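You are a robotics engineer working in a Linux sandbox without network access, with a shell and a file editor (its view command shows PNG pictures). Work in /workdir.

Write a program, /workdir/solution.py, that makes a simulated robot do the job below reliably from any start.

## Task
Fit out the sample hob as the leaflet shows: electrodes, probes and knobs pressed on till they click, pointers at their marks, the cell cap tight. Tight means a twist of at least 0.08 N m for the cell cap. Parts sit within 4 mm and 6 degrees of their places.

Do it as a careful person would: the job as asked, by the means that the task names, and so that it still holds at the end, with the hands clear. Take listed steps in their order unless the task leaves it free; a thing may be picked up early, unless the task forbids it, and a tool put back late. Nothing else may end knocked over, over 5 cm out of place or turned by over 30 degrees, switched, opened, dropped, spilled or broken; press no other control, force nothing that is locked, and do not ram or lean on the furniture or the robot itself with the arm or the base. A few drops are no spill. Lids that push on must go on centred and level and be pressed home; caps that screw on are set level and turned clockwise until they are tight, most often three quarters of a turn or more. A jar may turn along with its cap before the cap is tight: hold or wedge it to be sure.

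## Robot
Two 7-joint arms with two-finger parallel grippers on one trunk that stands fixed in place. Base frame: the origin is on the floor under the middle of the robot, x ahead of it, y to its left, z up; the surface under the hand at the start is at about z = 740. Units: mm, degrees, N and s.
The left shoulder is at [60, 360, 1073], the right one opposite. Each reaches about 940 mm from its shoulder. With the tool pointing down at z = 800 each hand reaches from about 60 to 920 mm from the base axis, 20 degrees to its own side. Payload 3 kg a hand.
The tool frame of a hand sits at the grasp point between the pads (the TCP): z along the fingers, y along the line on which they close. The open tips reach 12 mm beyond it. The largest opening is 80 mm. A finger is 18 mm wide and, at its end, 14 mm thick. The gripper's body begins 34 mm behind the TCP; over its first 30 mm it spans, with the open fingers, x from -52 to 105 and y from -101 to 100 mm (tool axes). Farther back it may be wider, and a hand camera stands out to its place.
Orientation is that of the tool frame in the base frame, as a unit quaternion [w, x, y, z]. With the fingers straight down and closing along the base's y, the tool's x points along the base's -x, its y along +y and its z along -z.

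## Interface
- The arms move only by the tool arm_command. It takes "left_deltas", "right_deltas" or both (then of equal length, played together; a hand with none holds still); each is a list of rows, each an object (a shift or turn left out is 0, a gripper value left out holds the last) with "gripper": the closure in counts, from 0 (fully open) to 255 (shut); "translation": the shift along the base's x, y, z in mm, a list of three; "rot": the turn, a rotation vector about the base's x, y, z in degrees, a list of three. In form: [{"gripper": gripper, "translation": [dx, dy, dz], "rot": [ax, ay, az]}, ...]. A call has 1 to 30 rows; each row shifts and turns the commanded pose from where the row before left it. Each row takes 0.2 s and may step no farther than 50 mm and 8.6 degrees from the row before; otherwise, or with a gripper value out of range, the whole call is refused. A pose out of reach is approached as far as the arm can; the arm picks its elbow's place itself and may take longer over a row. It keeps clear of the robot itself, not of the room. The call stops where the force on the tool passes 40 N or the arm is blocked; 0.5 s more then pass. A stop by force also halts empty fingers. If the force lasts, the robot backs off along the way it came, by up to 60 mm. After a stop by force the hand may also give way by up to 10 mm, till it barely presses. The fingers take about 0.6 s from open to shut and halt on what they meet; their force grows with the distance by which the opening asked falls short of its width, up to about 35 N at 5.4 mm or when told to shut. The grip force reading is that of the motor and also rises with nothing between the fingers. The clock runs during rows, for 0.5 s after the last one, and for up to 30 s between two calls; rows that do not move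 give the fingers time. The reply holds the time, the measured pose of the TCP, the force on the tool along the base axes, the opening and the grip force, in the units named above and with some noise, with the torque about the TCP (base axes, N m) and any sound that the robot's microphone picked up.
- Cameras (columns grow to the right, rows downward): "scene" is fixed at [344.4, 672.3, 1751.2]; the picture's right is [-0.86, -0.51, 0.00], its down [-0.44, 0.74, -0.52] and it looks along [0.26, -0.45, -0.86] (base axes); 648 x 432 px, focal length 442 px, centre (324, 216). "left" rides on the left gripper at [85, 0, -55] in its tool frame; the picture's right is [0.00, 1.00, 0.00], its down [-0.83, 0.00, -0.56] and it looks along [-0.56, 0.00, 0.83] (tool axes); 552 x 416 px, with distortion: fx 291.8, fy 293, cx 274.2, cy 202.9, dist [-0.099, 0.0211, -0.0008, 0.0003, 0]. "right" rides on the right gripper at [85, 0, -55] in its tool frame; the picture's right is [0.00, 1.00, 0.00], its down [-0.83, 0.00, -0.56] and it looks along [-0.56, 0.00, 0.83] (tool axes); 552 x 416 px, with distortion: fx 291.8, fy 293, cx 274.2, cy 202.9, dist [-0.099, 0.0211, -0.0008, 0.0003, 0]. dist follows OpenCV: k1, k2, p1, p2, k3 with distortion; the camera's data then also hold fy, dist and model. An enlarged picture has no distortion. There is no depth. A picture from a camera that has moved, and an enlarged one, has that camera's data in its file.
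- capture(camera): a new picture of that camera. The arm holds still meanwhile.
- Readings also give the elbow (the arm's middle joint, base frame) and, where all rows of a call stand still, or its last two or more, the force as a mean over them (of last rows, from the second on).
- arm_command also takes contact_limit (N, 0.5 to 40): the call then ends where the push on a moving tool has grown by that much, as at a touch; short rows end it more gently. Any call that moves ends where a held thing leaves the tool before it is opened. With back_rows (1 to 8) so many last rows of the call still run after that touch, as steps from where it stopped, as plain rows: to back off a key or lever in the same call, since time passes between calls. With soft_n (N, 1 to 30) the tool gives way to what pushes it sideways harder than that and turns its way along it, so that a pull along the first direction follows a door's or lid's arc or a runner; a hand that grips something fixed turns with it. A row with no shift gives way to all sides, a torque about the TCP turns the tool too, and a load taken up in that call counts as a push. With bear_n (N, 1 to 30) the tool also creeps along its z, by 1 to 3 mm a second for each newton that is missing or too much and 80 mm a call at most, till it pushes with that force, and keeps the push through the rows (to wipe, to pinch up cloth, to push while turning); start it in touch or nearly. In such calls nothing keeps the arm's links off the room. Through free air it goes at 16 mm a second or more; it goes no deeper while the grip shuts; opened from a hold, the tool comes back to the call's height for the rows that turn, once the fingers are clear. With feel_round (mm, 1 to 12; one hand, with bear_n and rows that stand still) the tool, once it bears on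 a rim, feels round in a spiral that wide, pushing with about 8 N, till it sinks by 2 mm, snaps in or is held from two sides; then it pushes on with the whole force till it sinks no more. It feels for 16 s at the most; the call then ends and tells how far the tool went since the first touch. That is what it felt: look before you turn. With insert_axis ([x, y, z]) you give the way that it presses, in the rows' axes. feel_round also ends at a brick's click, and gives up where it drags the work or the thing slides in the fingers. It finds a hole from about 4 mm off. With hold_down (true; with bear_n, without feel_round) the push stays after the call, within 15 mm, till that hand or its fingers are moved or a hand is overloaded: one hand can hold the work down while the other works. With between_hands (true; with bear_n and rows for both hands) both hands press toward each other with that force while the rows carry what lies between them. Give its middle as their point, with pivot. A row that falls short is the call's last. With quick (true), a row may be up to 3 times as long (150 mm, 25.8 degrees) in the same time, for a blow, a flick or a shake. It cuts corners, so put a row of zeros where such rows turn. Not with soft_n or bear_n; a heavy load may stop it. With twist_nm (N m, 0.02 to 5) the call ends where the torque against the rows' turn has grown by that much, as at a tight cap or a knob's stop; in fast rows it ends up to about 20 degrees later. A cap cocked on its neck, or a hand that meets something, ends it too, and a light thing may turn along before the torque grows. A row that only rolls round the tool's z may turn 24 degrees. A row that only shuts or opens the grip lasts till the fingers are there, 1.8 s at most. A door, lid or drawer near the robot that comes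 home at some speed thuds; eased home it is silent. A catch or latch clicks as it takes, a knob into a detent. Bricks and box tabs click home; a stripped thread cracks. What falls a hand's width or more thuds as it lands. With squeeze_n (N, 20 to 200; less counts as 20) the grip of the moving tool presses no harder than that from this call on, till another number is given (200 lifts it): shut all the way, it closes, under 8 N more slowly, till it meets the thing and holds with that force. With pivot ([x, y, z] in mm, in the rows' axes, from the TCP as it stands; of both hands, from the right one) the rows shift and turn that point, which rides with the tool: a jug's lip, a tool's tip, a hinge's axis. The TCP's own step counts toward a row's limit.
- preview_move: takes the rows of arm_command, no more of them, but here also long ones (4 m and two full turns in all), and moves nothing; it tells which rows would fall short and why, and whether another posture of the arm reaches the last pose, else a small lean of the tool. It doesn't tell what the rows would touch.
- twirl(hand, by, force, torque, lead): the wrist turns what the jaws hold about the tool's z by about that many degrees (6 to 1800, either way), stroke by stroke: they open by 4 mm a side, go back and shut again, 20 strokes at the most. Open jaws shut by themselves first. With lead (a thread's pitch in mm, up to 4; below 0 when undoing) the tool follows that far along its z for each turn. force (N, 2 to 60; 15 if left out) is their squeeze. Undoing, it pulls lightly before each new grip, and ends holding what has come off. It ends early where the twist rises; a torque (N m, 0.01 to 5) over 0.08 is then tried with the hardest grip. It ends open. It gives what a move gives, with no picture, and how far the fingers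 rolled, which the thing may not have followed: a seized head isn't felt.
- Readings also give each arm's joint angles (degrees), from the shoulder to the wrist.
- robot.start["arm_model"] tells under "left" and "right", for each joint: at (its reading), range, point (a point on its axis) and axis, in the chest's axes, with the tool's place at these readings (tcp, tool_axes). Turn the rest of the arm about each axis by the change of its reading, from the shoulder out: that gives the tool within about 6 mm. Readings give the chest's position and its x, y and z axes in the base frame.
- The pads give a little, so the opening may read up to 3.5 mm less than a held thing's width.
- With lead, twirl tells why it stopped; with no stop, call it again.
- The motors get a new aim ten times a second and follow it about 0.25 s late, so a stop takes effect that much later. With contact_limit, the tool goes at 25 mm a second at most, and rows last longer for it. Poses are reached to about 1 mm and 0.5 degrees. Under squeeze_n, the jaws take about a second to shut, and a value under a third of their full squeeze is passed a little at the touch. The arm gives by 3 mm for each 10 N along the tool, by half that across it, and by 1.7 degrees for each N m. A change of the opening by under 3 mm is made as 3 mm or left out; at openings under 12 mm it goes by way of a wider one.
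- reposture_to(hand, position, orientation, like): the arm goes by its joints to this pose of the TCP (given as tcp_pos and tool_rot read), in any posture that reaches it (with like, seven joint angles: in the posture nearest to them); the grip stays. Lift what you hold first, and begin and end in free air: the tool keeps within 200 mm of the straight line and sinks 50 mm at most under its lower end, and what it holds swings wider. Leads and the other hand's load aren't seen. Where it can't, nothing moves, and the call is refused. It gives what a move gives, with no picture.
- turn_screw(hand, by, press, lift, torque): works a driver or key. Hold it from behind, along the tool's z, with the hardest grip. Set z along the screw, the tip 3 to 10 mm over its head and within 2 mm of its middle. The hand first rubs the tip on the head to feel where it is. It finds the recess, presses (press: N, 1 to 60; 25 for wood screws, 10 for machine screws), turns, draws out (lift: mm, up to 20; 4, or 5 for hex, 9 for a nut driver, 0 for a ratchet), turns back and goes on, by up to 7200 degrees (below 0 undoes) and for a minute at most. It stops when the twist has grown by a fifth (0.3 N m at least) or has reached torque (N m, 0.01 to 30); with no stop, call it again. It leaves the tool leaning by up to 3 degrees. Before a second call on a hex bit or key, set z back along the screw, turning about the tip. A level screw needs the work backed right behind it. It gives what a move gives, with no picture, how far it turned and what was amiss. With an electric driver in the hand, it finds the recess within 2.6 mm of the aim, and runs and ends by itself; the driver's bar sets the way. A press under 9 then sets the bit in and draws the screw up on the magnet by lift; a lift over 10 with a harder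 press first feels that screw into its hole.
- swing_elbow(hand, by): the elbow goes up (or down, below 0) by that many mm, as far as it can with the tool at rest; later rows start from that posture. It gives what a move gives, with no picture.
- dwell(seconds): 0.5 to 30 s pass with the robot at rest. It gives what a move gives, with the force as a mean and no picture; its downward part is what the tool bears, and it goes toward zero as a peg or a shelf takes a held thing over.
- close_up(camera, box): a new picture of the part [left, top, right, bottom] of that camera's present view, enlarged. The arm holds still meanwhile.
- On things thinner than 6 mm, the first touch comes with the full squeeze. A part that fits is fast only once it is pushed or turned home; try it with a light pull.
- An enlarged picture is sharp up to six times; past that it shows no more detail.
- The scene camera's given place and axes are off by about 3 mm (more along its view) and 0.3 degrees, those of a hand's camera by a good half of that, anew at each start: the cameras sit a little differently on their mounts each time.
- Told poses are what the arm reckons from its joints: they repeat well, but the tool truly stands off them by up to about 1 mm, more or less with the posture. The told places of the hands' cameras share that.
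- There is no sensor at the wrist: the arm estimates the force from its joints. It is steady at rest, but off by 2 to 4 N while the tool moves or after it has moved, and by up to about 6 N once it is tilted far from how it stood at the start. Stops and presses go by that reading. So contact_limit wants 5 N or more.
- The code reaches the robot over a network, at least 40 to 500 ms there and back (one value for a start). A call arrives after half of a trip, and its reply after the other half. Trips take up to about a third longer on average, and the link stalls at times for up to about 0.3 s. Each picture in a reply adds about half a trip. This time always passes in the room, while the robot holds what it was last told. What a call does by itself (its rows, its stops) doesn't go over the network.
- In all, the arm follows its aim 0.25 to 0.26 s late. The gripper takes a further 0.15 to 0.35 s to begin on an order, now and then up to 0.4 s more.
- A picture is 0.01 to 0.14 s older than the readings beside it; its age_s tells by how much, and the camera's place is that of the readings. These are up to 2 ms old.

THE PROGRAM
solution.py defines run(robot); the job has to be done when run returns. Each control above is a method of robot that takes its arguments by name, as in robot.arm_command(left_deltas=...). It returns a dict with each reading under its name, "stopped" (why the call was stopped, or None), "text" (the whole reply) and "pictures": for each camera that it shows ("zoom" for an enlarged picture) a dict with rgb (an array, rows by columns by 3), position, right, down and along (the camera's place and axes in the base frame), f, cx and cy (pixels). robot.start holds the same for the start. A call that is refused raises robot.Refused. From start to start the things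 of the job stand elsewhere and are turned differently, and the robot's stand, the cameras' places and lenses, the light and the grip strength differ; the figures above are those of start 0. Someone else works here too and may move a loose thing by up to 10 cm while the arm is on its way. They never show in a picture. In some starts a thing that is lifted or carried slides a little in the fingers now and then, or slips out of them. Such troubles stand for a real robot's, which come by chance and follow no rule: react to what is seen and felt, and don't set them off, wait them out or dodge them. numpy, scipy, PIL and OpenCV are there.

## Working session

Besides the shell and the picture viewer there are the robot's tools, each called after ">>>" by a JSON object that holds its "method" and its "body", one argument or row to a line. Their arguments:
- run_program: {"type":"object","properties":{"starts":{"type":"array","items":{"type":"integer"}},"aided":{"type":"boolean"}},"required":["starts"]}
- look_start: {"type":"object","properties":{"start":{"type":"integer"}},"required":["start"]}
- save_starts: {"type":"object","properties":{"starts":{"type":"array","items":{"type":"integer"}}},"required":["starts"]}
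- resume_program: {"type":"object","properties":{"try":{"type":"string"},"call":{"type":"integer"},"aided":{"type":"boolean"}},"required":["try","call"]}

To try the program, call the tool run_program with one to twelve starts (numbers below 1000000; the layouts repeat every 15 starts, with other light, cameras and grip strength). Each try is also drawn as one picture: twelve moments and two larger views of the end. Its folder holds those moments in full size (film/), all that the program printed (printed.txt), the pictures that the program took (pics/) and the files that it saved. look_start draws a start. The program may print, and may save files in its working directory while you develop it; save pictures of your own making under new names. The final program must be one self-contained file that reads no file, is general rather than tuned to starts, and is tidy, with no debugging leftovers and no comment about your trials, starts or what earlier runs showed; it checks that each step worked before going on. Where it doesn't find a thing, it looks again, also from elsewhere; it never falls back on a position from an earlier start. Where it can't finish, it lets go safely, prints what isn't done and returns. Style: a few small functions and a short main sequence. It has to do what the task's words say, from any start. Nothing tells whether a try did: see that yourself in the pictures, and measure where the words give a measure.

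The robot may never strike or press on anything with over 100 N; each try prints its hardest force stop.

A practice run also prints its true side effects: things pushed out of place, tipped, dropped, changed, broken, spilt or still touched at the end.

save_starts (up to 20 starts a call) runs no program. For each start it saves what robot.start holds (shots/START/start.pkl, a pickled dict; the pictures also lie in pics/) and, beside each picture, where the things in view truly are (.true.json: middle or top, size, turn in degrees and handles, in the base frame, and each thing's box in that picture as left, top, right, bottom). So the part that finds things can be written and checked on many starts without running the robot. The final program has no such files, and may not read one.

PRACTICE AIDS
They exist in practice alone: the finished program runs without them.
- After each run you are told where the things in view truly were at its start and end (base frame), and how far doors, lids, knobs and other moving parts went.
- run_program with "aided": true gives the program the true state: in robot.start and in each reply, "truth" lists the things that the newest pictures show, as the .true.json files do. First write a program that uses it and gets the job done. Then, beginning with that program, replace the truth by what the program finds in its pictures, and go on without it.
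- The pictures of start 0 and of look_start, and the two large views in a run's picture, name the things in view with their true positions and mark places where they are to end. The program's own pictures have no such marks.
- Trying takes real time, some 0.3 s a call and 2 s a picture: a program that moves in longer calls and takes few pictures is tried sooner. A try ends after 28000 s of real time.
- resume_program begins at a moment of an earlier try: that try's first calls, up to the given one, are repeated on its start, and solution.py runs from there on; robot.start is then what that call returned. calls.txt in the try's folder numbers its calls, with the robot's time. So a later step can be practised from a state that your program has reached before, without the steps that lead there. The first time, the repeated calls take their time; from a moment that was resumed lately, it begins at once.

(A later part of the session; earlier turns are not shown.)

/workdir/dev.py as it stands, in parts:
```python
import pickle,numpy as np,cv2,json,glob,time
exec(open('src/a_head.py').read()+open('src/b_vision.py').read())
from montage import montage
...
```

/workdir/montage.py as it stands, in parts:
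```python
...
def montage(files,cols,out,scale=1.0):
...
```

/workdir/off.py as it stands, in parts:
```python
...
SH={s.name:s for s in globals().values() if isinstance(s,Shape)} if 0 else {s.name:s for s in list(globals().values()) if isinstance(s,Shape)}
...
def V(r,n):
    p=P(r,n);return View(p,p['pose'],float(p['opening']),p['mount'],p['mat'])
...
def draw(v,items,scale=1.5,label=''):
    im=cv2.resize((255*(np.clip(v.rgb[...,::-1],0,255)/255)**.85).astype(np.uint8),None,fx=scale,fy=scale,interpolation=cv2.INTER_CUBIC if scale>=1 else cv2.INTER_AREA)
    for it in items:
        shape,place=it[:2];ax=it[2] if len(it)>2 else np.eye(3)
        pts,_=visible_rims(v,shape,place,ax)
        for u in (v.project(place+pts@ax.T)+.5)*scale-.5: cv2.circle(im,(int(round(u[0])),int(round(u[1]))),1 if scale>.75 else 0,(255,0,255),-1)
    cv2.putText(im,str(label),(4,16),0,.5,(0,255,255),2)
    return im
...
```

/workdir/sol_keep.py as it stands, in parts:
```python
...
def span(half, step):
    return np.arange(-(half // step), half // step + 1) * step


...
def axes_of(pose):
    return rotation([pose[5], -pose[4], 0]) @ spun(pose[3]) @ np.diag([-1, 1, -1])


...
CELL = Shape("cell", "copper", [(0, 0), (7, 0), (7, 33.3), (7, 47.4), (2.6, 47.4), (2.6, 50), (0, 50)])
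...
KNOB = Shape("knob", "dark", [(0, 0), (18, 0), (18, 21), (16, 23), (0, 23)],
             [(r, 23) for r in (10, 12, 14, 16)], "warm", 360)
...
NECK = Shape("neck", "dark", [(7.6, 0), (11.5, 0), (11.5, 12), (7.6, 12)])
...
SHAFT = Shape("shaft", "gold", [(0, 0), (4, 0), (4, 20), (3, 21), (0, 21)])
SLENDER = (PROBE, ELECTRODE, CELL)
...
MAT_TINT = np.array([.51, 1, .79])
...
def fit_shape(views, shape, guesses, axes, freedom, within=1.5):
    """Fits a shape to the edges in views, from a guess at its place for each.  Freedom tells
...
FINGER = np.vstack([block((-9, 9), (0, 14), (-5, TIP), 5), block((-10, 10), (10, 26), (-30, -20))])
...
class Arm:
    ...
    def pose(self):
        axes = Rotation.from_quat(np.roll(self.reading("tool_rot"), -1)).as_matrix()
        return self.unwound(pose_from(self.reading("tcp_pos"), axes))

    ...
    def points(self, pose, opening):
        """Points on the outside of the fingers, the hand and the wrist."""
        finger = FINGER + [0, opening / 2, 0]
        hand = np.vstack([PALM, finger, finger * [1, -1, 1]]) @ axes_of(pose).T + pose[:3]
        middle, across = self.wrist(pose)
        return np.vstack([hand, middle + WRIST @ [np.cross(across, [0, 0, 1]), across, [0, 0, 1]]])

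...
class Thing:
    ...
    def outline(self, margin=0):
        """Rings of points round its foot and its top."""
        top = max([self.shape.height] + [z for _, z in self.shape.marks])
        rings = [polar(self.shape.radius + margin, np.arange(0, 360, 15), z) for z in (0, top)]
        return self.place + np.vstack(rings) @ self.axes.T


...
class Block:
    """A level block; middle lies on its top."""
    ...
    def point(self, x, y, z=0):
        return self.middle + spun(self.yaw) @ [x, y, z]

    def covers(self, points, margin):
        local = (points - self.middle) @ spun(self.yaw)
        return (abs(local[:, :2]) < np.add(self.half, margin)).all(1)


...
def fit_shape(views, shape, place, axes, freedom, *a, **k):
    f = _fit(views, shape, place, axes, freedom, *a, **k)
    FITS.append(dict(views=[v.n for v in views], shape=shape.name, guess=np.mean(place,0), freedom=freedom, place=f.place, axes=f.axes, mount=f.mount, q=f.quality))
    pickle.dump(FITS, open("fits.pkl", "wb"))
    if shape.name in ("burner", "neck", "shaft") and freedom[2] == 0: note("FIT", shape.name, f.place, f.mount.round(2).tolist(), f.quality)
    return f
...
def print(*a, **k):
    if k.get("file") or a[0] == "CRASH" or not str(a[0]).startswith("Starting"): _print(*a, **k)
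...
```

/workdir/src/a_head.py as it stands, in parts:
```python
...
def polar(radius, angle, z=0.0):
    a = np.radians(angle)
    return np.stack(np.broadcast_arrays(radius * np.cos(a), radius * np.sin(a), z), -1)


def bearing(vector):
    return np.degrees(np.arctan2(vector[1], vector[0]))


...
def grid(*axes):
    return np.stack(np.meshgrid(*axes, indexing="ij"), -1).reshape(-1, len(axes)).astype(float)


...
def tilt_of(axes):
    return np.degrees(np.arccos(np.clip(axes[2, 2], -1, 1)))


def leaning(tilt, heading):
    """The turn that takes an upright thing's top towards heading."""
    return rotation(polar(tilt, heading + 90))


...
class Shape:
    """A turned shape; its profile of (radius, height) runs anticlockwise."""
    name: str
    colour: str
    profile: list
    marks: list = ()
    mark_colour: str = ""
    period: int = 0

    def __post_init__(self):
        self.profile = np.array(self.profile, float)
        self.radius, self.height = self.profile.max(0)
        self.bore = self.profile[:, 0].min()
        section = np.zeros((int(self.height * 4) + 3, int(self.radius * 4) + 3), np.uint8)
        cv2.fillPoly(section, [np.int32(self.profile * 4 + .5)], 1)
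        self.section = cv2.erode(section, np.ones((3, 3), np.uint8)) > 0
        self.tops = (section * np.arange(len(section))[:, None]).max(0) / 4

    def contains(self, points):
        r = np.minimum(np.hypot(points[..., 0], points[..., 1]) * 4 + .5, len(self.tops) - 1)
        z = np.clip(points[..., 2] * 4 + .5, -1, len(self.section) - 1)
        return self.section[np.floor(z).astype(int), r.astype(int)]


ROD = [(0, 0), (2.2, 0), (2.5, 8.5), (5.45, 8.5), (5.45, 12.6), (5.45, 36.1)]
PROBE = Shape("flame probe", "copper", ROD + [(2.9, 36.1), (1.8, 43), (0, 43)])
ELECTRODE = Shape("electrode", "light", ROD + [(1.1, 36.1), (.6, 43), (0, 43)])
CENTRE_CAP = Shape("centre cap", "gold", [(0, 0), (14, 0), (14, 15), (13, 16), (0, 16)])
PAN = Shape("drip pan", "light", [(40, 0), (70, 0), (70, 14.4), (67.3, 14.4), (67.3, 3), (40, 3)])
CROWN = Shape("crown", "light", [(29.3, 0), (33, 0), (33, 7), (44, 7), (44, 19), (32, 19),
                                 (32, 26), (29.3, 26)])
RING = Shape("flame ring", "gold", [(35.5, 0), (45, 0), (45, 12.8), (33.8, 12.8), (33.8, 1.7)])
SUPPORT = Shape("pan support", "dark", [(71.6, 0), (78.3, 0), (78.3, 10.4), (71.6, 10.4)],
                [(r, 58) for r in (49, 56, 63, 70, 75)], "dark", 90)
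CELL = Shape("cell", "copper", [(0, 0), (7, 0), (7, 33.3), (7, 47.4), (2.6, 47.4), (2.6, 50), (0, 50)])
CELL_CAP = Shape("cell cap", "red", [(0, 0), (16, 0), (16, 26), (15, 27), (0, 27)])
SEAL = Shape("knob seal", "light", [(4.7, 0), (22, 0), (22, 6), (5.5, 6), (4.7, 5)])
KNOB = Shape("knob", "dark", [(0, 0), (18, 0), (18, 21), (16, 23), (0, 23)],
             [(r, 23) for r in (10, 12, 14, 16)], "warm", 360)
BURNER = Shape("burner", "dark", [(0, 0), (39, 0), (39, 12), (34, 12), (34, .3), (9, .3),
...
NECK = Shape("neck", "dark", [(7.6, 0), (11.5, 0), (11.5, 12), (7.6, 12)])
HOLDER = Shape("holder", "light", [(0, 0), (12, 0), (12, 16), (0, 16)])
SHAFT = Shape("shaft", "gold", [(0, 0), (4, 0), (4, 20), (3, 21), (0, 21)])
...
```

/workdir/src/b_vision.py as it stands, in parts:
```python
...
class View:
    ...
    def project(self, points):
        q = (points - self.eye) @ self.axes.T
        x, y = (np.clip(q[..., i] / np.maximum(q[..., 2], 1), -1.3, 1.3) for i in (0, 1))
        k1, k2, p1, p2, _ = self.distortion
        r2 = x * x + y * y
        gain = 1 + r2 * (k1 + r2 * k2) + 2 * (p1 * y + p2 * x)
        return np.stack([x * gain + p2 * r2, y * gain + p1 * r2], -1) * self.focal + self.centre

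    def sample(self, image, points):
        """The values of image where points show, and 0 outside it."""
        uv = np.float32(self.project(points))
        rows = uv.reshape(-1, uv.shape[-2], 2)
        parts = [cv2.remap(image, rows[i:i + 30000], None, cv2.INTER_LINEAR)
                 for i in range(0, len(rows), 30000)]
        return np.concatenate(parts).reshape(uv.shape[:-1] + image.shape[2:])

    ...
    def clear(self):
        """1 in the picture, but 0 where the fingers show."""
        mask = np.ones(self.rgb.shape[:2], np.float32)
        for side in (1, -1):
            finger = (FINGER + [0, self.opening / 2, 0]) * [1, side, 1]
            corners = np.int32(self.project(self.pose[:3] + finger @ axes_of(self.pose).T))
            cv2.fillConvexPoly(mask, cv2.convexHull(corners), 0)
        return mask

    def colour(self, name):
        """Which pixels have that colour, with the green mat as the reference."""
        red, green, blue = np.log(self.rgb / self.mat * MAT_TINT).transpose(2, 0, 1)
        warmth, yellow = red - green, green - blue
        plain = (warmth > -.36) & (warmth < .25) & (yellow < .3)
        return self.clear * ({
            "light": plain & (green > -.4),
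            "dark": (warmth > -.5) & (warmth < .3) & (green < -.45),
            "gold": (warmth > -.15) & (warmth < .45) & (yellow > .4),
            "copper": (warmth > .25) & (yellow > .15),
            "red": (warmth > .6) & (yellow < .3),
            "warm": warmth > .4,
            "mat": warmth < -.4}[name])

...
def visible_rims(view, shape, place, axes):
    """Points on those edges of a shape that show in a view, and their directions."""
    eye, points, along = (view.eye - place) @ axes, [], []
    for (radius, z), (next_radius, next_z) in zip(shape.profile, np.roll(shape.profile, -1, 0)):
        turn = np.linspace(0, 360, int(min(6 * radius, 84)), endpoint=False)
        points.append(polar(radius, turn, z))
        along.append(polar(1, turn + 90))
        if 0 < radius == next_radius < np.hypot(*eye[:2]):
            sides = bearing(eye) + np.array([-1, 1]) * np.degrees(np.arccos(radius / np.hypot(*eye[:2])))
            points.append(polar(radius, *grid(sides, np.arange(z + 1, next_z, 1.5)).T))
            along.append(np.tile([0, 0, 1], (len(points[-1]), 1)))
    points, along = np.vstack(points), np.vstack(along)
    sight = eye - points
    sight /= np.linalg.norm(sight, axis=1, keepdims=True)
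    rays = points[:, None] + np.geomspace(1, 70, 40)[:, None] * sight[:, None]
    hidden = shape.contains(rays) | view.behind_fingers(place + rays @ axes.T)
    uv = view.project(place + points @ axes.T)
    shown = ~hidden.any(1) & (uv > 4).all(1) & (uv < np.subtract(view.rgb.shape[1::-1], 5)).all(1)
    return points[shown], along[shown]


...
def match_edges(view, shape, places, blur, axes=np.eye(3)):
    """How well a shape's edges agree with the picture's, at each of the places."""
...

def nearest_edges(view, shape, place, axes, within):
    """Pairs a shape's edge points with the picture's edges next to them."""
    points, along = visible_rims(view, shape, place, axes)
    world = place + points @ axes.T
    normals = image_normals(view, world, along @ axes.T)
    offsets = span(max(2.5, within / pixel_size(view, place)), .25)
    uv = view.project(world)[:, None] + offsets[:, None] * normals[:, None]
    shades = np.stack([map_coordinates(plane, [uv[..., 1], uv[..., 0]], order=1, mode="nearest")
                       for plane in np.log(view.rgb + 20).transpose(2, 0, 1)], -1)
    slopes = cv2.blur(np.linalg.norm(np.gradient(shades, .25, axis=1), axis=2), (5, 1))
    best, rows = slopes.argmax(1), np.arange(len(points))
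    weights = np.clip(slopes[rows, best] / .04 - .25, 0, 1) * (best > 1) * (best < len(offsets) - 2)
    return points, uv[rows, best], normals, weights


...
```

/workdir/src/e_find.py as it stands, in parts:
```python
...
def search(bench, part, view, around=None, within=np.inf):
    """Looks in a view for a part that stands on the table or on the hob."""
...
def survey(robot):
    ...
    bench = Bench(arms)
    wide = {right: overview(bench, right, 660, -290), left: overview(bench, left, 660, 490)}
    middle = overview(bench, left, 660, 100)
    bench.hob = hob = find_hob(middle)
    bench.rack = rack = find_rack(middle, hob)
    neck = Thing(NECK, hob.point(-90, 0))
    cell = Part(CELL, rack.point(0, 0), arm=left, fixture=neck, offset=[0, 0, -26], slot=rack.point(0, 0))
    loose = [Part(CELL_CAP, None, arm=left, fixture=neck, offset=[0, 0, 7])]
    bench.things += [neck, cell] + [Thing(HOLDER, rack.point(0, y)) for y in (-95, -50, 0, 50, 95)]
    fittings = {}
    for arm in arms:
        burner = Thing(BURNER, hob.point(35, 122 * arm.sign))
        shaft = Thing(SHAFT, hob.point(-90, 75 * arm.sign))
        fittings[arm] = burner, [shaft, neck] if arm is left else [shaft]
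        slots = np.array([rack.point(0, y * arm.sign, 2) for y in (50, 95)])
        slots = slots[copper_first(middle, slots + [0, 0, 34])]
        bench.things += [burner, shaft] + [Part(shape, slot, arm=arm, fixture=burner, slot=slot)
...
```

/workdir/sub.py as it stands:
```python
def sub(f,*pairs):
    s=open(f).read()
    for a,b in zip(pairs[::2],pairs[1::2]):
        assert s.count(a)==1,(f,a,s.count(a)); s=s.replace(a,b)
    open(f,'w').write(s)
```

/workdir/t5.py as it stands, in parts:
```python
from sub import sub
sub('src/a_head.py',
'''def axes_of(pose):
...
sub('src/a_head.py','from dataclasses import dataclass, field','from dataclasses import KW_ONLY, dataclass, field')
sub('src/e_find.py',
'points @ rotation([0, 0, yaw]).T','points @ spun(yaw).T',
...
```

```bash
cd /workdir && cp -r src src_019 && python -c "import scipy;print(scipy.__version__)"; python - <<'E'
from sub import sub
sub('src/a_head.py',
'''CENTRE_CAP = Shape("centre cap", "gold", [(0, 0), (14, 0), (14, 15), (13, 16), (0, 16)])''',
'''CENTRE_CAP = Shape("centre cap", "gold", [(9.5, 0), (14, 0), (14, 15), (13, 16), (0, 16), (0, 12), (9.5, 12)])''',
'''[(0, 0), (16, 0), (16, 26), (15, 27), (0, 27)])''','''[(12, 0), (16, 0), (16, 26), (15, 27), (0, 27), (0, 24), (12, 24)])''',
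'''[(0, 0), (18, 0), (18, 21), (16, 23), (0, 23)],''','''[(5, 0), (18, 0), (18, 21), (16, 23), (0, 23), (0, 14), (4.3, 14)],''',
'''HOLDER = Shape("holder", "light", [(0, 0), (12, 0), (12, 16), (0, 16)])''',
'''ROD_HOLDER = Shape("holder", "light", [(0, 0), (8, 0), (8, 12), (0, 12)])
CELL_HOLDER = Shape("holder", "light", [(0, 0), (12, 0), (12, 16), (0, 16)])''',
'''        return self.section[np.floor(z).astype(int), r.astype(int)]
''','''        return self.section[np.floor(z).astype(int), r.astype(int)]

    def rings(self, heights, margin=0, step=15):
        return polar(self.radius + margin, *grid(np.arange(0, 360, step), heights).T)

    def attitudes(self, step):
        """The ways that the shape may lie after a fall, that many degrees apart."""
        tilts = np.arange(0, 181 if self.height > self.radius else 46, step)
        return [leaning(tilt, heading) for tilt in tilts
                for heading in np.linspace(0, 360, int(360 * np.sin(np.radians(tilt)) / step + 1.9))[1:].tolist() or [0]]
''')
sub('src/b_vision.py','''        if 0 < radius == next_radius < np.hypot(*eye[:2]):
            sides = bearing(eye) + np.array([-1, 1]) * np.degrees(np.arccos(radius / np.hypot(*eye[:2])))
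            points.append(polar(radius, *grid(sides, np.arange(z + 1, next_z, 1.5)).T))
''','''        if 0 < radius < np.hypot(*eye[:2]) and next_z > z + 2:
            sides = bearing(eye) + np.array([-1, 1]) * np.degrees(np.arccos(radius / np.hypot(*eye[:2])))
            sides, heights = grid(sides, np.arange(z + 1, next_z, 1.5)).T
            points.append(polar(np.interp(heights, (z, next_z), (radius, next_radius)), sides, heights))
''','''def nearest_edges(''','''def match_pose(views, shape, spots, attitudes, blur):
    """For each attitude the best score of a shape that rests on one of the spots, and its place."""
    body = shape.rings([shape.height - min(shape.height / 2, shape.radius * 2)], -.3 * (shape.radius - shape.bore), 45)
    tints = [cv2.blur(view.colour(shape.colour), (3, 3)) for view in views]
    for axes in attitudes:
        rims = shape.rings([0, shape.height]) @ axes.T
        places = spots - [*rims.mean(0)[:2], rims[:, 2].min()]
        scores = np.prod([match_edges(view, shape, places, blur, axes).clip(0) *
                          (.25 + view.sample(tint, places[:, None] + body @ axes.T).mean(1))
                          for view, tint in zip(views, tints)], 0)
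        yield scores.max() ** (1 / len(views)), places[scores.argmax()], axes


def nearest_edges(''')
sub('src/e_find.py','''[neck, cell] + [Thing(HOLDER, rack.point(0, y)) for y in (-95, -50, 0, 50, 95)]''','''[neck, cell, Thing(CELL_HOLDER, cell.slot)]
    bench.things += [Thing(ROD_HOLDER, rack.point(0, y)) for y in (-95, -50, 50, 95)]''')
E
cat > t13.py <<'E'
from off import *
import re
hob=Block(np.array([775,100,798.]),0,(125,215))
def cases():
    for d in sorted(glob.glob('runs/023_*')):
        run=d[5:]
        for l in open(d+'/log.txt'):
            m=re.search(r"p(\d+) DROP (\w+) hand's (.*?) \d \[(.*?)\] \[(.*?)\] \(\[(.*?)\], (\d+)\)",l)
            if m:
                c=np.array(m[6].split(','),float);home=np.array(m[4].split(),float)
                if c[2]>700 and np.linalg.norm((c-home)[:2])<210 and not(m[2]=='right' and c[1]>120): yield run,int(m[1]),SH[m[3]],c,int(m[7]),(home+np.array(m[5].split(),float))/2
def stage1(v,shape,near,step=30,blur=2):
    out=[];tint=cv2.blur(v.colour(shape.colour),(5,5))
    for corner in grid(np.arange(520,980,60),np.arange(-620,820,60),[740]):
        if np.linalg.norm((corner+30-near)[:2])>260: continue
        spots=corner+grid(np.arange(0,60,3),np.arange(0,60,3),[0]);spots[:,2]+=58*hob.covers(spots,0)
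        ring=polar((shape.radius+shape.bore)/2*(shape.bore>0),np.arange(0,360,45),min(shape.radius,shape.height))
        spots=spots[v.sample(tint,spots[:,None]+ring).mean(1)>.15]
        if len(spots): out.append(max(match_pose([v],shape,spots,shape.attitudes(step),blur),key=lambda g:g[0]))
    return sorted(out,key=lambda g:-g[0])
if __name__=='__main__':
  for i,(run,n,sh,c,tilt,near) in enumerate(cases()):
    if i%2!=int(sys.argv[1]): continue
    t=time.time();g=stage1(V(run,n),sh,near)
    d=[np.linalg.norm((p+a[:,2]*sh.height/2-c)[:2]) for s,p,a in g]
    k=next((i for i,x in enumerate(d) if x<15),-1)
    print(run[-2:],n,sh.name[:9],tilt,'rank',k,*((round(g[k][0],2),round(d[k]),round(tilt_of(g[k][2]))) if k>=0 else ()),'top',[round(float(x[0]),2) for x in g[:3]],round(time.time()-t))
E
export OMP_NUM_THREADS=1; python t13.py 0 > o0.txt & python t13.py 1 > o1.txt; wait; sort o0.txt o1.txt
```

```text
1.16.1
45 14 knob 0 rank 0 0.8 1 0 top [0.8, 0.69, 0.62] 4
45 19 centre ca 0 rank 0 1.11 1 0 top [1.11, 0.83, 0.45] 1
45 23 flame pro 106 rank 2 0.36 5 180 top [0.49, 0.37, 0.36] 2
45 27 electrode 91 rank 4 0.49 4 30 top [0.55, 0.55, 0.53] 15
45 31 cell 0 rank 0 0.64 6 0 top [0.64, 0.42, 0.29] 2
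45 36 knob seal 40 rank 0 0.69 3 30 top [0.69, 0.64, 0.37] 1
47 14 knob 90 rank 4 0.53 5 90 top [0.62, 0.57, 0.56] 4
47 19 centre ca 0 rank 0 1.05 0 0 top [1.05, 0.37, 0.21] 1
47 25 electrode 76 rank 1 0.72 8 0 top [0.75, 0.72, 0.61] 13
47 29 cell 90 rank 1 0.32 14 180 top [0.41, 0.32, 0.26] 1
47 34 knob seal 8 rank 0 0.73 2 0 top [0.73, 0.47, 0.34] 1
47 44 centre ca 0 rank 0 1.1 1 0 top [1.1, 0.53, 0.16] 1
47 52 knob seal 0 rank 0 0.69 1 0 top [0.69, 0.62, 0.31] 1
47 57 flame rin 0 rank 0 1.19 0 0 top [1.19, 0.2, 0.09] 1
48 14 knob 180 rank 0 0.76 1 0 top [0.76, 0.67, 0.63] 4
48 19 centre ca 0 rank 0 1.09 2 0 top [1.09, 0.36, 0.33] 1
48 23 flame pro 91 rank 2 0.41 4 30 top [0.5, 0.47, 0.41] 1
48 27 electrode 0 rank -1 top [0.53, 0.53, 0.53] 11
48 31 cell 0 rank 2 0.52 3 180 top [0.61, 0.57, 0.52] 2
48 36 knob seal 0 rank 0 0.96 1 0 top [0.96, 0.33, 0.26] 1
48 46 centre ca 0 rank 0 1.11 2 0 top [1.11, 0.47, 0.33] 1
48 54 electrode 91 rank 3 0.47 4 30 top [0.53, 0.51, 0.51] 11
48 59 knob seal 24 rank 0 0.67 2 0 top [0.67, 0.38, 0.32] 1
48 64 flame rin 14 rank 0 1.17 3 0 top [1.17, 0.21, 0.2] 0
49 14 knob 0 rank 0 0.86 0 0 top [0.86, 0.61, 0.51] 4
49 19 centre ca 0 rank 0 1.1 2 0 top [1.1, 0.52, 0.22] 1
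49 23 flame pro 91 rank 2 0.4 9 30 top [0.44, 0.42, 0.4] 1
49 27 electrode 91 rank 0 0.6 8 0 top [0.6, 0.52, 0.51] 8
49 31 cell 90 rank -1 top [0.56, 0.53, 0.34] 2
49 36 knob seal 0 rank 0 0.92 1 0 top [0.92, 0.62, 0.26] 1
49 46 centre ca 180 rank 0 1.06 1 0 top [1.06, 0.63, 0.57] 1
49 59 knob seal 0 rank 0 0.96 0 0 top [0.96, 0.51, 0.36] 1
```

```bash
cd /workdir && cat > t14.py <<'E'
from t13 import *
for run,n,sh,c,tilt,near in cases():
    if sh not in SLENDER or tilt<45: continue
    vs=[V(run,n+1),V(run,n+2)]
    spots=np.r_[c[:2],c[2]-sh.radius]+grid(span(3,3),span(3,3),span(6,3))
    g=sorted(match_pose(vs,sh,spots,sh.attitudes(15),1.5),key=lambda g:-g[0])
    f=fit_shape(vs,sh,[g[0][1]]*2,g[0][2],(3,3,3,8,.01),3)
    v=V(run,n);out=[]
    for z in (10.5,20,41)[:2+(sh is CELL)]:
        p=f.place+polar(3,np.arange(0,360,45),z)@f.axes.T
        r,gr,b=np.log(np.median(v.sample(v.rgb,p),0)/v.mat*MAT_TINT);out.append(np.round([r-gr,gr-b,gr],2).tolist())
    print(run[-2:],n,sh.name[:9],tilt,round(tilt_of(f.axes)),f.place+f.axes[:,2]*sh.height/2-c,round(f.quality,2),out)
E
OMP_NUM_THREADS=1 python t14.py
```

```text
45 23 flame pro 106 151 [-0.2  0.2  7.7] 0.26 [[0.32, 0.43, -0.07], [0.37, 0.47, -0.12]]
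45 27 electrode 91 54 [1.2 0.4 6.7] 0.33 [[-0.01, -0.03, 0.77], [-0.01, -0.03, 0.76]]
47 25 electrode 76 77 [-0.2  1.3 -1. ] 0.7 [[0.02, 0.2, 0.37], [-0.01, 0.03, 0.42]]
47 29 cell 90 90 [-0.   1.3 -1.3] 0.55 [[-0.4, -0.74, -0.41], [-0.38, -0.73, -0.33], [0.4, 0.48, -0.04]]
48 23 flame pro 91 122 [-3.6 -4.5  6.9] 0.28 [[0.26, 0.35, -0.38], [0.46, 0.49, -0.26]]
48 54 electrode 91 29 [1.1 2.  4.2] 0.36 [[0.01, 0.03, 0.5], [0.01, 0.03, 0.51]]
49 23 flame pro 91 139 [-2.6 -2.7  7.1] 0.22 [[0.33, 0.46, -0.05], [0.4, 0.46, -0.08]]
49 27 electrode 91 92 [ 0.  -0.5  0. ] 0.68 [[0.02, 0.18, 0.39], [-0.0, 0.03, 0.42]]
49 31 cell 90 90 [-0.4 -0.6  0.3] 0.53 [[-0.35, -0.72, -0.42], [-0.39, -0.74, -0.38], [0.42, 0.47, -0.11]]
```

```bash
cd /workdir && cat > t15.py <<'E'
from t13 import *
ims=[]
for run,n,sh,c,tilt,near in cases():
    if (run[-2:],n) not in (('45',23),('45',27),('48',54),('49',23)): continue
    vs=[V(run,n+1),V(run,n+2)]
    spots=np.r_[c[:2],c[2]-sh.radius]+grid(span(3,1.5),span(3,1.5),span(6,3))
    g=sorted(match_pose(vs,sh,spots,sh.attitudes(15),1.5),key=lambda g:-g[0])
    print([(round(float(s),2),round(tilt_of(a)),round(bearing(a[:,2]))) for s,p,a in g[:6]])
    b=next(x for x in g if abs(tilt_of(x[2])-tilt)<10);print(b[0],b[1]+b[2][:,2]*21.5-c)
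    ims+=[draw(v,[(sh,b[1],b[2])],.6) for v in vs]
montage(ims,4,'m.png')
E
OMP_NUM_THREADS=1 python t15.py
```

```text
[(0.13, 150, 150), (0.13, 135, 169), (0.13, 135, 148), (0.12, 165, 154), (0.11, 90, 150), (0.11, 120, 171)]
0.11246726506834243 [ 0.   1.5 -0.6]
[(0.12, 45, 169), (0.11, 45, 148), (0.11, 90, -15), (0.11, 45, 0), (0.11, 45, -21), (0.11, 135, -42)]
0.11292007892886238 [ 0.  0. -3.]
[(0.22, 30, -90), (0.19, 60, -86), (0.19, 150, 90), (0.19, 45, -85), (0.18, 165, 103), (0.17, 15, 51)]
0.11086787631364894 [-1.5 -1.5 -3. ]
[(0.14, 135, -169), (0.13, 120, -171), (0.12, 120, -154), (0.12, 135, -148), (0.11, 105, -165), (0.1, 105, -150)]
0.07829646670097155 [-1.5  0.   0. ]
```

View /workdir/m.png

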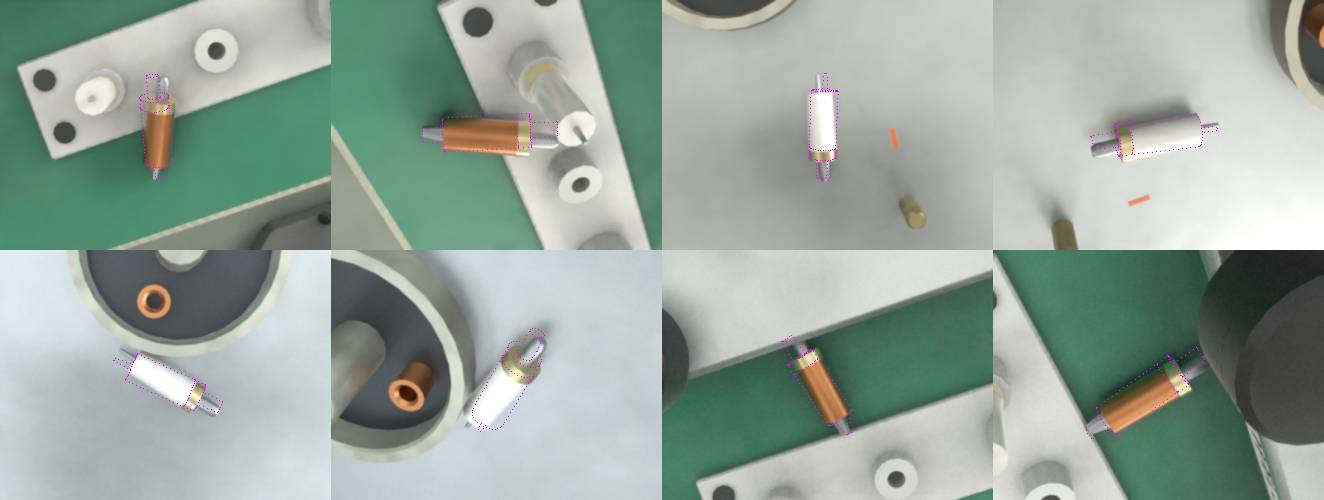

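```bash
cd /workdir && python - <<'E'
from sub import sub
sub('src/a_head.py',
'''    """A turned shape; its profile of (radius, height) runs anticlockwise."""
    name: str
    colour: str
    profile: list
''','''    """A turned shape; its profile of (radius, height) runs anticlockwise.  Stripes tell the
    colours at some heights, marks where its pointer or arms are."""
    name: str
    colour: str
    profile: list
    stripes: dict = None
''','''        self.bore = self.profile[:, 0].min()
''','''        self.bore = self.profile[:, 0].min()
        self.slender = self.height > 3 * self.radius
        self.stripes = self.stripes or {self.colour: [self.height / 2]}
''','''        tilts = np.arange(0, 181 if self.height > self.radius else 46, step)
        return [leaning(tilt, heading) for tilt in tilts
                for heading in np.linspace(0, 360, int(360 * np.sin(np.radians(tilt)) / step + 1.9))[1:].tolist() or [0]]
''','''        for tilt in np.arange(0, 181 if self.height > self.radius else 46, step):
            if not self.slender or tilt == 0 or abs(tilt - 90) < 20:
                count = max(1, round(360 * np.sin(np.radians(tilt)) / step))
                yield from (leaning(tilt, 360 * i / count) for i in range(count))
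''','''(1.8, 43), (0, 43)])''','''(1.8, 43), (0, 43)],
              {"copper": [16, 24, 33], "brass": [10.5]})''','''(.6, 43), (0, 43)])''','''(.6, 43), (0, 43)],
                  {"light": [16, 24, 33], "brass": [10.5]})''',
'''(2.6, 50), (0, 50)])''','''(2.6, 50), (0, 50)],
             {"blue": [4, 16, 29], "copper": [37, 44]})''',
'''[(r, 58) for r in (49, 56, 63, 70, 75)], "dark", 90)''','''marks=[(r, 58) for r in (49, 56, 63, 70, 75)], mark_colour="dark", period=90)''',
'''[(r, 23) for r in (10, 12, 14, 16)], "warm", 360)''','''marks=[(r, 23) for r in (10, 12, 14, 16)], mark_colour="warm", period=360)''')
sub('src/b_vision.py','''            "copper": (warmth''','''            "brass": (warmth > -.12) & (warmth < .25) & (yellow > .15),
            "blue": yellow < -.4,
            "copper": (warmth''','''    body = shape.rings([shape.height - min(shape.height / 2, shape.radius * 2)], -.3 * (shape.radius - shape.bore), 45)
    tints = [cv2.blur(view.colour(shape.colour), (3, 3)) for view in views]
''','''    stripes = [(view, view.colour(colour), shape.rings(heights, .4 * (shape.bore - shape.radius), 45))
               for view in views for colour, heights in shape.stripes.items()]
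''','''        scores = np.prod([match_edges(view, shape, places, blur, axes).clip(0) *
                          (.25 + view.sample(tint, places[:, None] + body @ axes.T).mean(1))
                          for view, tint in zip(views, tints)], 0)
        yield scores.max() ** (1 / len(views)), places[scores.argmax()], axes
''','''        scores = np.prod([match_edges(view, shape, places, blur, axes).clip(0) for view in views] +
                         [view.sample(image, places[:, None] + points @ axes.T).mean(1) + .15
                          for view, image, points in stripes], 0)
        yield scores.max(), places[scores.argmax()], axes
''')
E
cat > t14.py <<'E'
from t13 import *
for i,(run,n,sh,c,tilt,near) in enumerate(cases()):
    if i%2!=int(sys.argv[1]): continue
    t=time.time()
    vs=[V(run,n+1),V(run,n+2)];floor=798 if c[2]>798 else 740
    spots=np.r_[c[:2]+[4,-5],floor]+grid(span(12,2.5),span(12,2.5),np.arange(0,21,4))
    g=sorted(match_pose(vs,sh,spots,sh.attitudes(15),1.5),key=lambda g:-g[0])
    fs=[fit_shape(vs,sh,[p]*2,a,(3,3,3,8,.01),3) for s,p,a in g[:6]]
    k=np.argmax([f.quality for f in fs]);f=fs[k]
    print(run[-2:],n,sh.name[:9],tilt,'->',round(tilt_of(f.axes)),(f.place+f.axes[:,2]*sh.height/2-c).round(0),'k',k,[round(float(f.quality),2) for f in fs],round(time.time()-t))
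E
export OMP_NUM_THREADS=1; python t14.py 0 > o0.txt & python t14.py 1 > o1.txt; wait; sort o0.txt o1.txt | sed 's/  */ /g'
```

```text
45 14 knob 0 -> 0 [-0. 0. 1.] k 1 [0.84, 0.84, 0.55, 0.56, 0.67, 0.38] 7
45 19 centre ca 0 -> 1 [ 0. -0. -0.] k 4 [0.62, 0.62, 0.62, 0.62, 0.63, 0.63] 7
45 23 flame pro 106 -> 107 [-1. 1. 0.] k 3 [0.62, 0.61, 0.32, 0.62, 0.61, 0.23] 3
45 27 electrode 91 -> 91 [ 0. 1. -0.] k 3 [0.66, 0.27, 0.67, 0.68, 0.68, 0.3] 3
45 31 cell 0 -> 0 [-0. 1. 1.] k 0 [0.71, 0.24, 0.21, 0.25, 0.3, 0.25] 3
45 36 knob seal 40 -> 40 [0. 0. 1.] k 1 [0.77, 0.79, 0.55, 0.54, 0.54, 0.76] 2
47 14 knob 90 -> 93 [10. -0. 19.] k 0 [0.34, 0.31, 0.3, 0.19, 0.22, 0.27] 7
47 19 centre ca 0 -> 0 [-1. 1. -1.] k 0 [0.72, 0.72, 0.72, 0.72, 0.71, 0.71] 8
47 25 electrode 76 -> 76 [-0. 1. -1.] k 2 [0.7, 0.67, 0.71, 0.31, 0.29, 0.67] 3
47 29 cell 90 -> 90 [-0. 1. -1.] k 3 [0.55, 0.58, 0.53, 0.58, 0.53, 0.29] 3
47 34 knob seal 8 -> 8 [-1. 1. -1.] k 2 [0.81, 0.81, 0.82, 0.81, 0.81, 0.81] 2
47 44 centre ca 0 -> 0 [ 1. -0. -0.] k 5 [0.58, 0.58, 0.58, 0.58, 0.58, 0.59] 7
47 52 knob seal 0 -> 0 [ 1. 0. -0.] k 0 [0.74, 0.74, 0.74, 0.74, 0.74, 0.74] 2
47 57 flame rin 0 -> 0 [ 2. 0. -0.] k 5 [0.88, 0.25, 0.34, 0.3, 0.2, 0.89] 2
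48 14 knob 180 -> 179 [ 0. -0. 0.] k 0 [0.66, 0.56, 0.43, 0.39, 0.33, 0.65] 7
48 19 centre ca 0 -> 0 [ 0. -1. -0.] k 0 [0.74, 0.73, 0.74, 0.74, 0.74, 0.73] 7
48 23 flame pro 91 -> 92 [-0. -1. -0.] k 0 [0.49, 0.41, 0.31, 0.44, 0.34, 0.32] 3
48 27 electrode 0 -> 1 [-0. -1. -4.] k 0 [0.49, 0.29, 0.29, 0.31, 0.26, 0.3] 3
48 31 cell 0 -> 0 [-1. -1. 0.] k 0 [0.77, 0.25, 0.15, 0.26, 0.18, 0.21] 3
48 36 knob seal 0 -> 1 [-0. -1. 0.] k 3 [0.71, 0.71, 0.7, 0.71, 0.51, 0.51] 2
48 46 centre ca 0 -> 1 [-0. -2. -1.] k 4 [0.62, 0.36, 0.62, 0.62, 0.63, 0.3] 7
48 54 electrode 91 -> 91 [-0. -1. -1.] k 3 [0.58, 0.59, 0.6, 0.63, 0.2, 0.39] 3
48 59 knob seal 24 -> 24 [-1. -1. -2.] k 5 [0.41, 0.58, 0.41, 0.39, 0.4, 0.58] 2
48 64 flame rin 14 -> 14 [-1. -1. -1.] k 0 [0.88, 0.87, 0.34, 0.25, 0.28, 0.23] 2
49 14 knob 0 -> 0 [-0. -0. 1.] k 0 [0.81, 0.63, 0.6, 0.69, 0.81, 0.56] 7
49 19 centre ca 0 -> 1 [ 0. -0. 0.] k 0 [0.7, 0.69, 0.69, 0.32, 0.69, 0.34] 9
49 23 flame pro 91 -> 91 [-1. -1. -0.] k 1 [0.51, 0.58, 0.52, 0.47, 0.52, 0.3] 3
49 27 electrode 91 -> 92 [ 0. -1. 0.] k 2 [0.68, 0.67, 0.68, 0.67, 0.28, 0.42] 3
49 31 cell 90 -> 90 [-1. -0. 0.] k 1 [0.61, 0.64, 0.63, 0.52, 0.51, 0.37] 3
49 36 knob seal 0 -> 0 [-0. -0. 0.] k 1 [0.76, 0.77, 0.77, 0.77, 0.48, 0.48] 2
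49 46 centre ca 180 -> 179 [-1. -0. 0.] k 1 [0.57, 0.66, 0.46, 0.57, 0.48, 0.48] 8
49 59 knob seal 0 -> 0 [-1. -0. -0.] k 0 [0.79, 0.79, 0.79, 0.79, 0.51, 0.52] 2
```

```bash
cd /workdir && python - <<'E'
from sub import sub
sub('src/b_vision.py','''        mask = np.ones(self.rgb.shape[:2], np.float32)
        for side in (1, -1):
            finger = (FINGER + [0, self.opening / 2, 0]) * [1, side, 1]
            corners = np.int32(self.project(self.pose[:3] + finger @ axes_of(self.pose).T))
            cv2.fillConvexPoly(mask, cv2.convexHull(corners), 0)
        return mask
''','''        mask = np.ones(self.rgb.shape[:2], np.float32)
        for side in (1, -1):
            finger = (FINGER + [0, self.opening / 2, 0]) * [1, side, 1]
            self.blot(mask, self.pose[:3] + finger @ axes_of(self.pose).T)
        return mask

    def blot(self, mask, points):
        cv2.fillConvexPoly(mask, cv2.convexHull(np.int32(self.project(points))), 0)
''')
E
cat > t16.py <<'E'
from t13 import *
def stage1(v,shape,near,step=22.5,blur=2):
    out=[];tint=cv2.blur(v.colour(list(shape.stripes)[-1]),(3,3))
    for corner in grid(np.arange(520,980,60),np.arange(-620,820,60),[740]):
        if np.linalg.norm((corner+30-near)[:2])>260: continue
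        spots=corner+grid(np.arange(0,60,3),np.arange(0,60,3),[0]);spots[:,2]+=58*hob.covers(spots,0)
        if v.sample(tint,spots).max()>.5: out.append(max(match_pose([v],shape,spots,shape.attitudes(step),blur),key=lambda g:g[0]))
    return sorted(out,key=lambda g:-g[0])
for i,(run,n,sh,c,tilt,near) in enumerate(cases()):
    if i%2!=int(sys.argv[1]): continue
    v=V(run,n)
    for t in P(run,n)['truth']:
        s=[k for k,x in TN.items() if x==t['name']]
        if s and np.linalg.norm(t['centre']-c)>2 and t['tilt']<5 and SH[s[0]].bore<10: v.blot(v.clear,Thing(SH[s[0]],np.array(t['centre'])-[0,0,SH[s[0]].height/2]).outline(1))
    for s,p in ((NECK,(685,100,798)),(SHAFT,(685,175,798)),(SHAFT,(685,25,798))): v.blot(v.clear,Thing(s,np.array(p)).outline(1))
    t=time.time();g=stage1(v,sh,near)
    d=[np.linalg.norm((p+a[:,2]*sh.height/2-c)[:2]) for s,p,a in g]
    k=next((i for i,x in enumerate(d) if x<15),-1)
    print(run[-2:],n,sh.name[:9],tilt,'rank',k,*((round(g[k][0],2),round(d[k]),round(tilt_of(g[k][2]))) if k>=0 else ()),'top',[(round(float(x[0]),2),*x[1][:2].astype(int).tolist()) for x in g[:3]] if k else round(g[1][0],2),round(time.time()-t))
E
export OMP_NUM_THREADS=1; python t16.py 0 > o0.txt & python t16.py 1 > o1.txt; wait; sort o0.txt o1.txt | sed 's/  */ /g'; cat > t15.py <<'E'
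from t13 import *
run,n,sh,c='023_start47',14,KNOB,np.array([627,160,758.])
vs=[V(run,n+1),V(run,n+2)]
g=sorted(match_pose(vs,sh,np.r_[c[:2],740]+grid(span(3,1.5),span(3,1.5),[0]),sh.attitudes(15),1.5),key=lambda g:-g[0])
print([(round(float(s),3),round(tilt_of(a)),round(bearing(a[:,2]))) for s,p,a in g[:6]])
b=next(x for x in g if abs(tilt_of(x[2])-90)<10)
f=fit_shape(vs,sh,[b[1]]*2,b[2],(3,3,3,8,.01),3);print(f.quality)
montage([draw(v,[(sh,f.place,f.axes)],.8) for v in vs]+[cv2.resize(np.uint8(vs[0].colour('dark')*255)[...,None].repeat(3,2),None,fx=.8,fy=.8)],3,'m.png')
E
python t15.py
```

```text
45 14 knob 0 rank 0 0.73 1 0 top 0.64 8
45 19 centre ca 0 rank 0 1.02 1 0 top 0.84 4
45 23 flame pro 106 rank 0 0.18 2 90 top 0.17 0
45 27 electrode 91 rank 2 0.11 8 0 top [(0.14, 574, 40), (0.11, 586, 49), (0.11, 718, 205)] 1
45 31 cell 0 rank 0 0.08 6 0 top 0.04 1
45 36 knob seal 40 rank 0 0.67 3 45 top 0.59 3
47 14 knob 90 rank 6 0.51 5 90 top [(0.58, 821, 332), (0.55, 797, 212), (0.55, 754, 465)] 10
47 19 centre ca 0 rank 0 0.96 0 0 top 0.34 3
47 25 electrode 76 rank 0 0.38 2 90 top 0.17 1
47 29 cell 90 rank 0 0.29 4 90 top 0.03 1
47 34 knob seal 8 rank 0 0.67 2 0 top 0.43 4
47 44 centre ca 0 rank 0 1.0 1 0 top 0.54 4
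47 52 knob seal 0 rank 1 0.65 1 0 top [(0.85, 835, -413), (0.65, 622, -269), (0.33, 603, -236)] 3
47 57 flame rin 0 rank 0 1.09 0 0 top 0.16 2
48 14 knob 180 rank 0 0.69 1 0 top 0.56 8
48 19 centre ca 0 rank 0 1.01 2 0 top 0.3 2
48 23 flame pro 91 rank 1 0.2 1 90 top [(0.24, 586, 49), (0.2, 652, 157), (0.05, 648, 161)] 0
48 27 electrode 0 rank -1 top [(0.09, 572, 48), (0.08, 589, 151), (0.06, 636, 160)] 1
48 31 cell 0 rank 0 0.11 0 0 top 0.06 1
48 36 knob seal 0 rank 0 0.88 1 0 top 0.53 3
48 46 centre ca 0 rank 0 1.02 2 0 top 0.45 3
48 54 electrode 91 rank 0 0.24 2 90 top 0.08 1
48 59 knob seal 24 rank 0 0.6 2 0 top 0.38 3
48 64 flame rin 14 rank 0 1.08 3 0 top 0.2 2
49 14 knob 0 rank 0 0.79 0 0 top 0.56 9
49 19 centre ca 0 rank 0 1.01 2 23 top 0.56 3
49 23 flame pro 91 rank 1 0.18 2 90 top [(0.28, 586, 49), (0.18, 649, 166), (0.04, 802, 210)] 1
49 27 electrode 91 rank 0 0.25 2 90 top 0.13 0
49 31 cell 90 rank 0 0.32 5 90 top 0.04 1
49 36 knob seal 0 rank 0 0.85 1 23 top 0.53 3
49 46 centre ca 180 rank 0 0.99 1 23 top 0.65 5
49 59 knob seal 0 rank 0 0.89 0 23 top 0.5 3
[(0.029, 15, 0), (0.027, 90, 90), (0.023, 15, 60), (0.022, 15, -60), (0.02, 15, 180), (0.019, 15, 120)]
0.8418230563002681
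```

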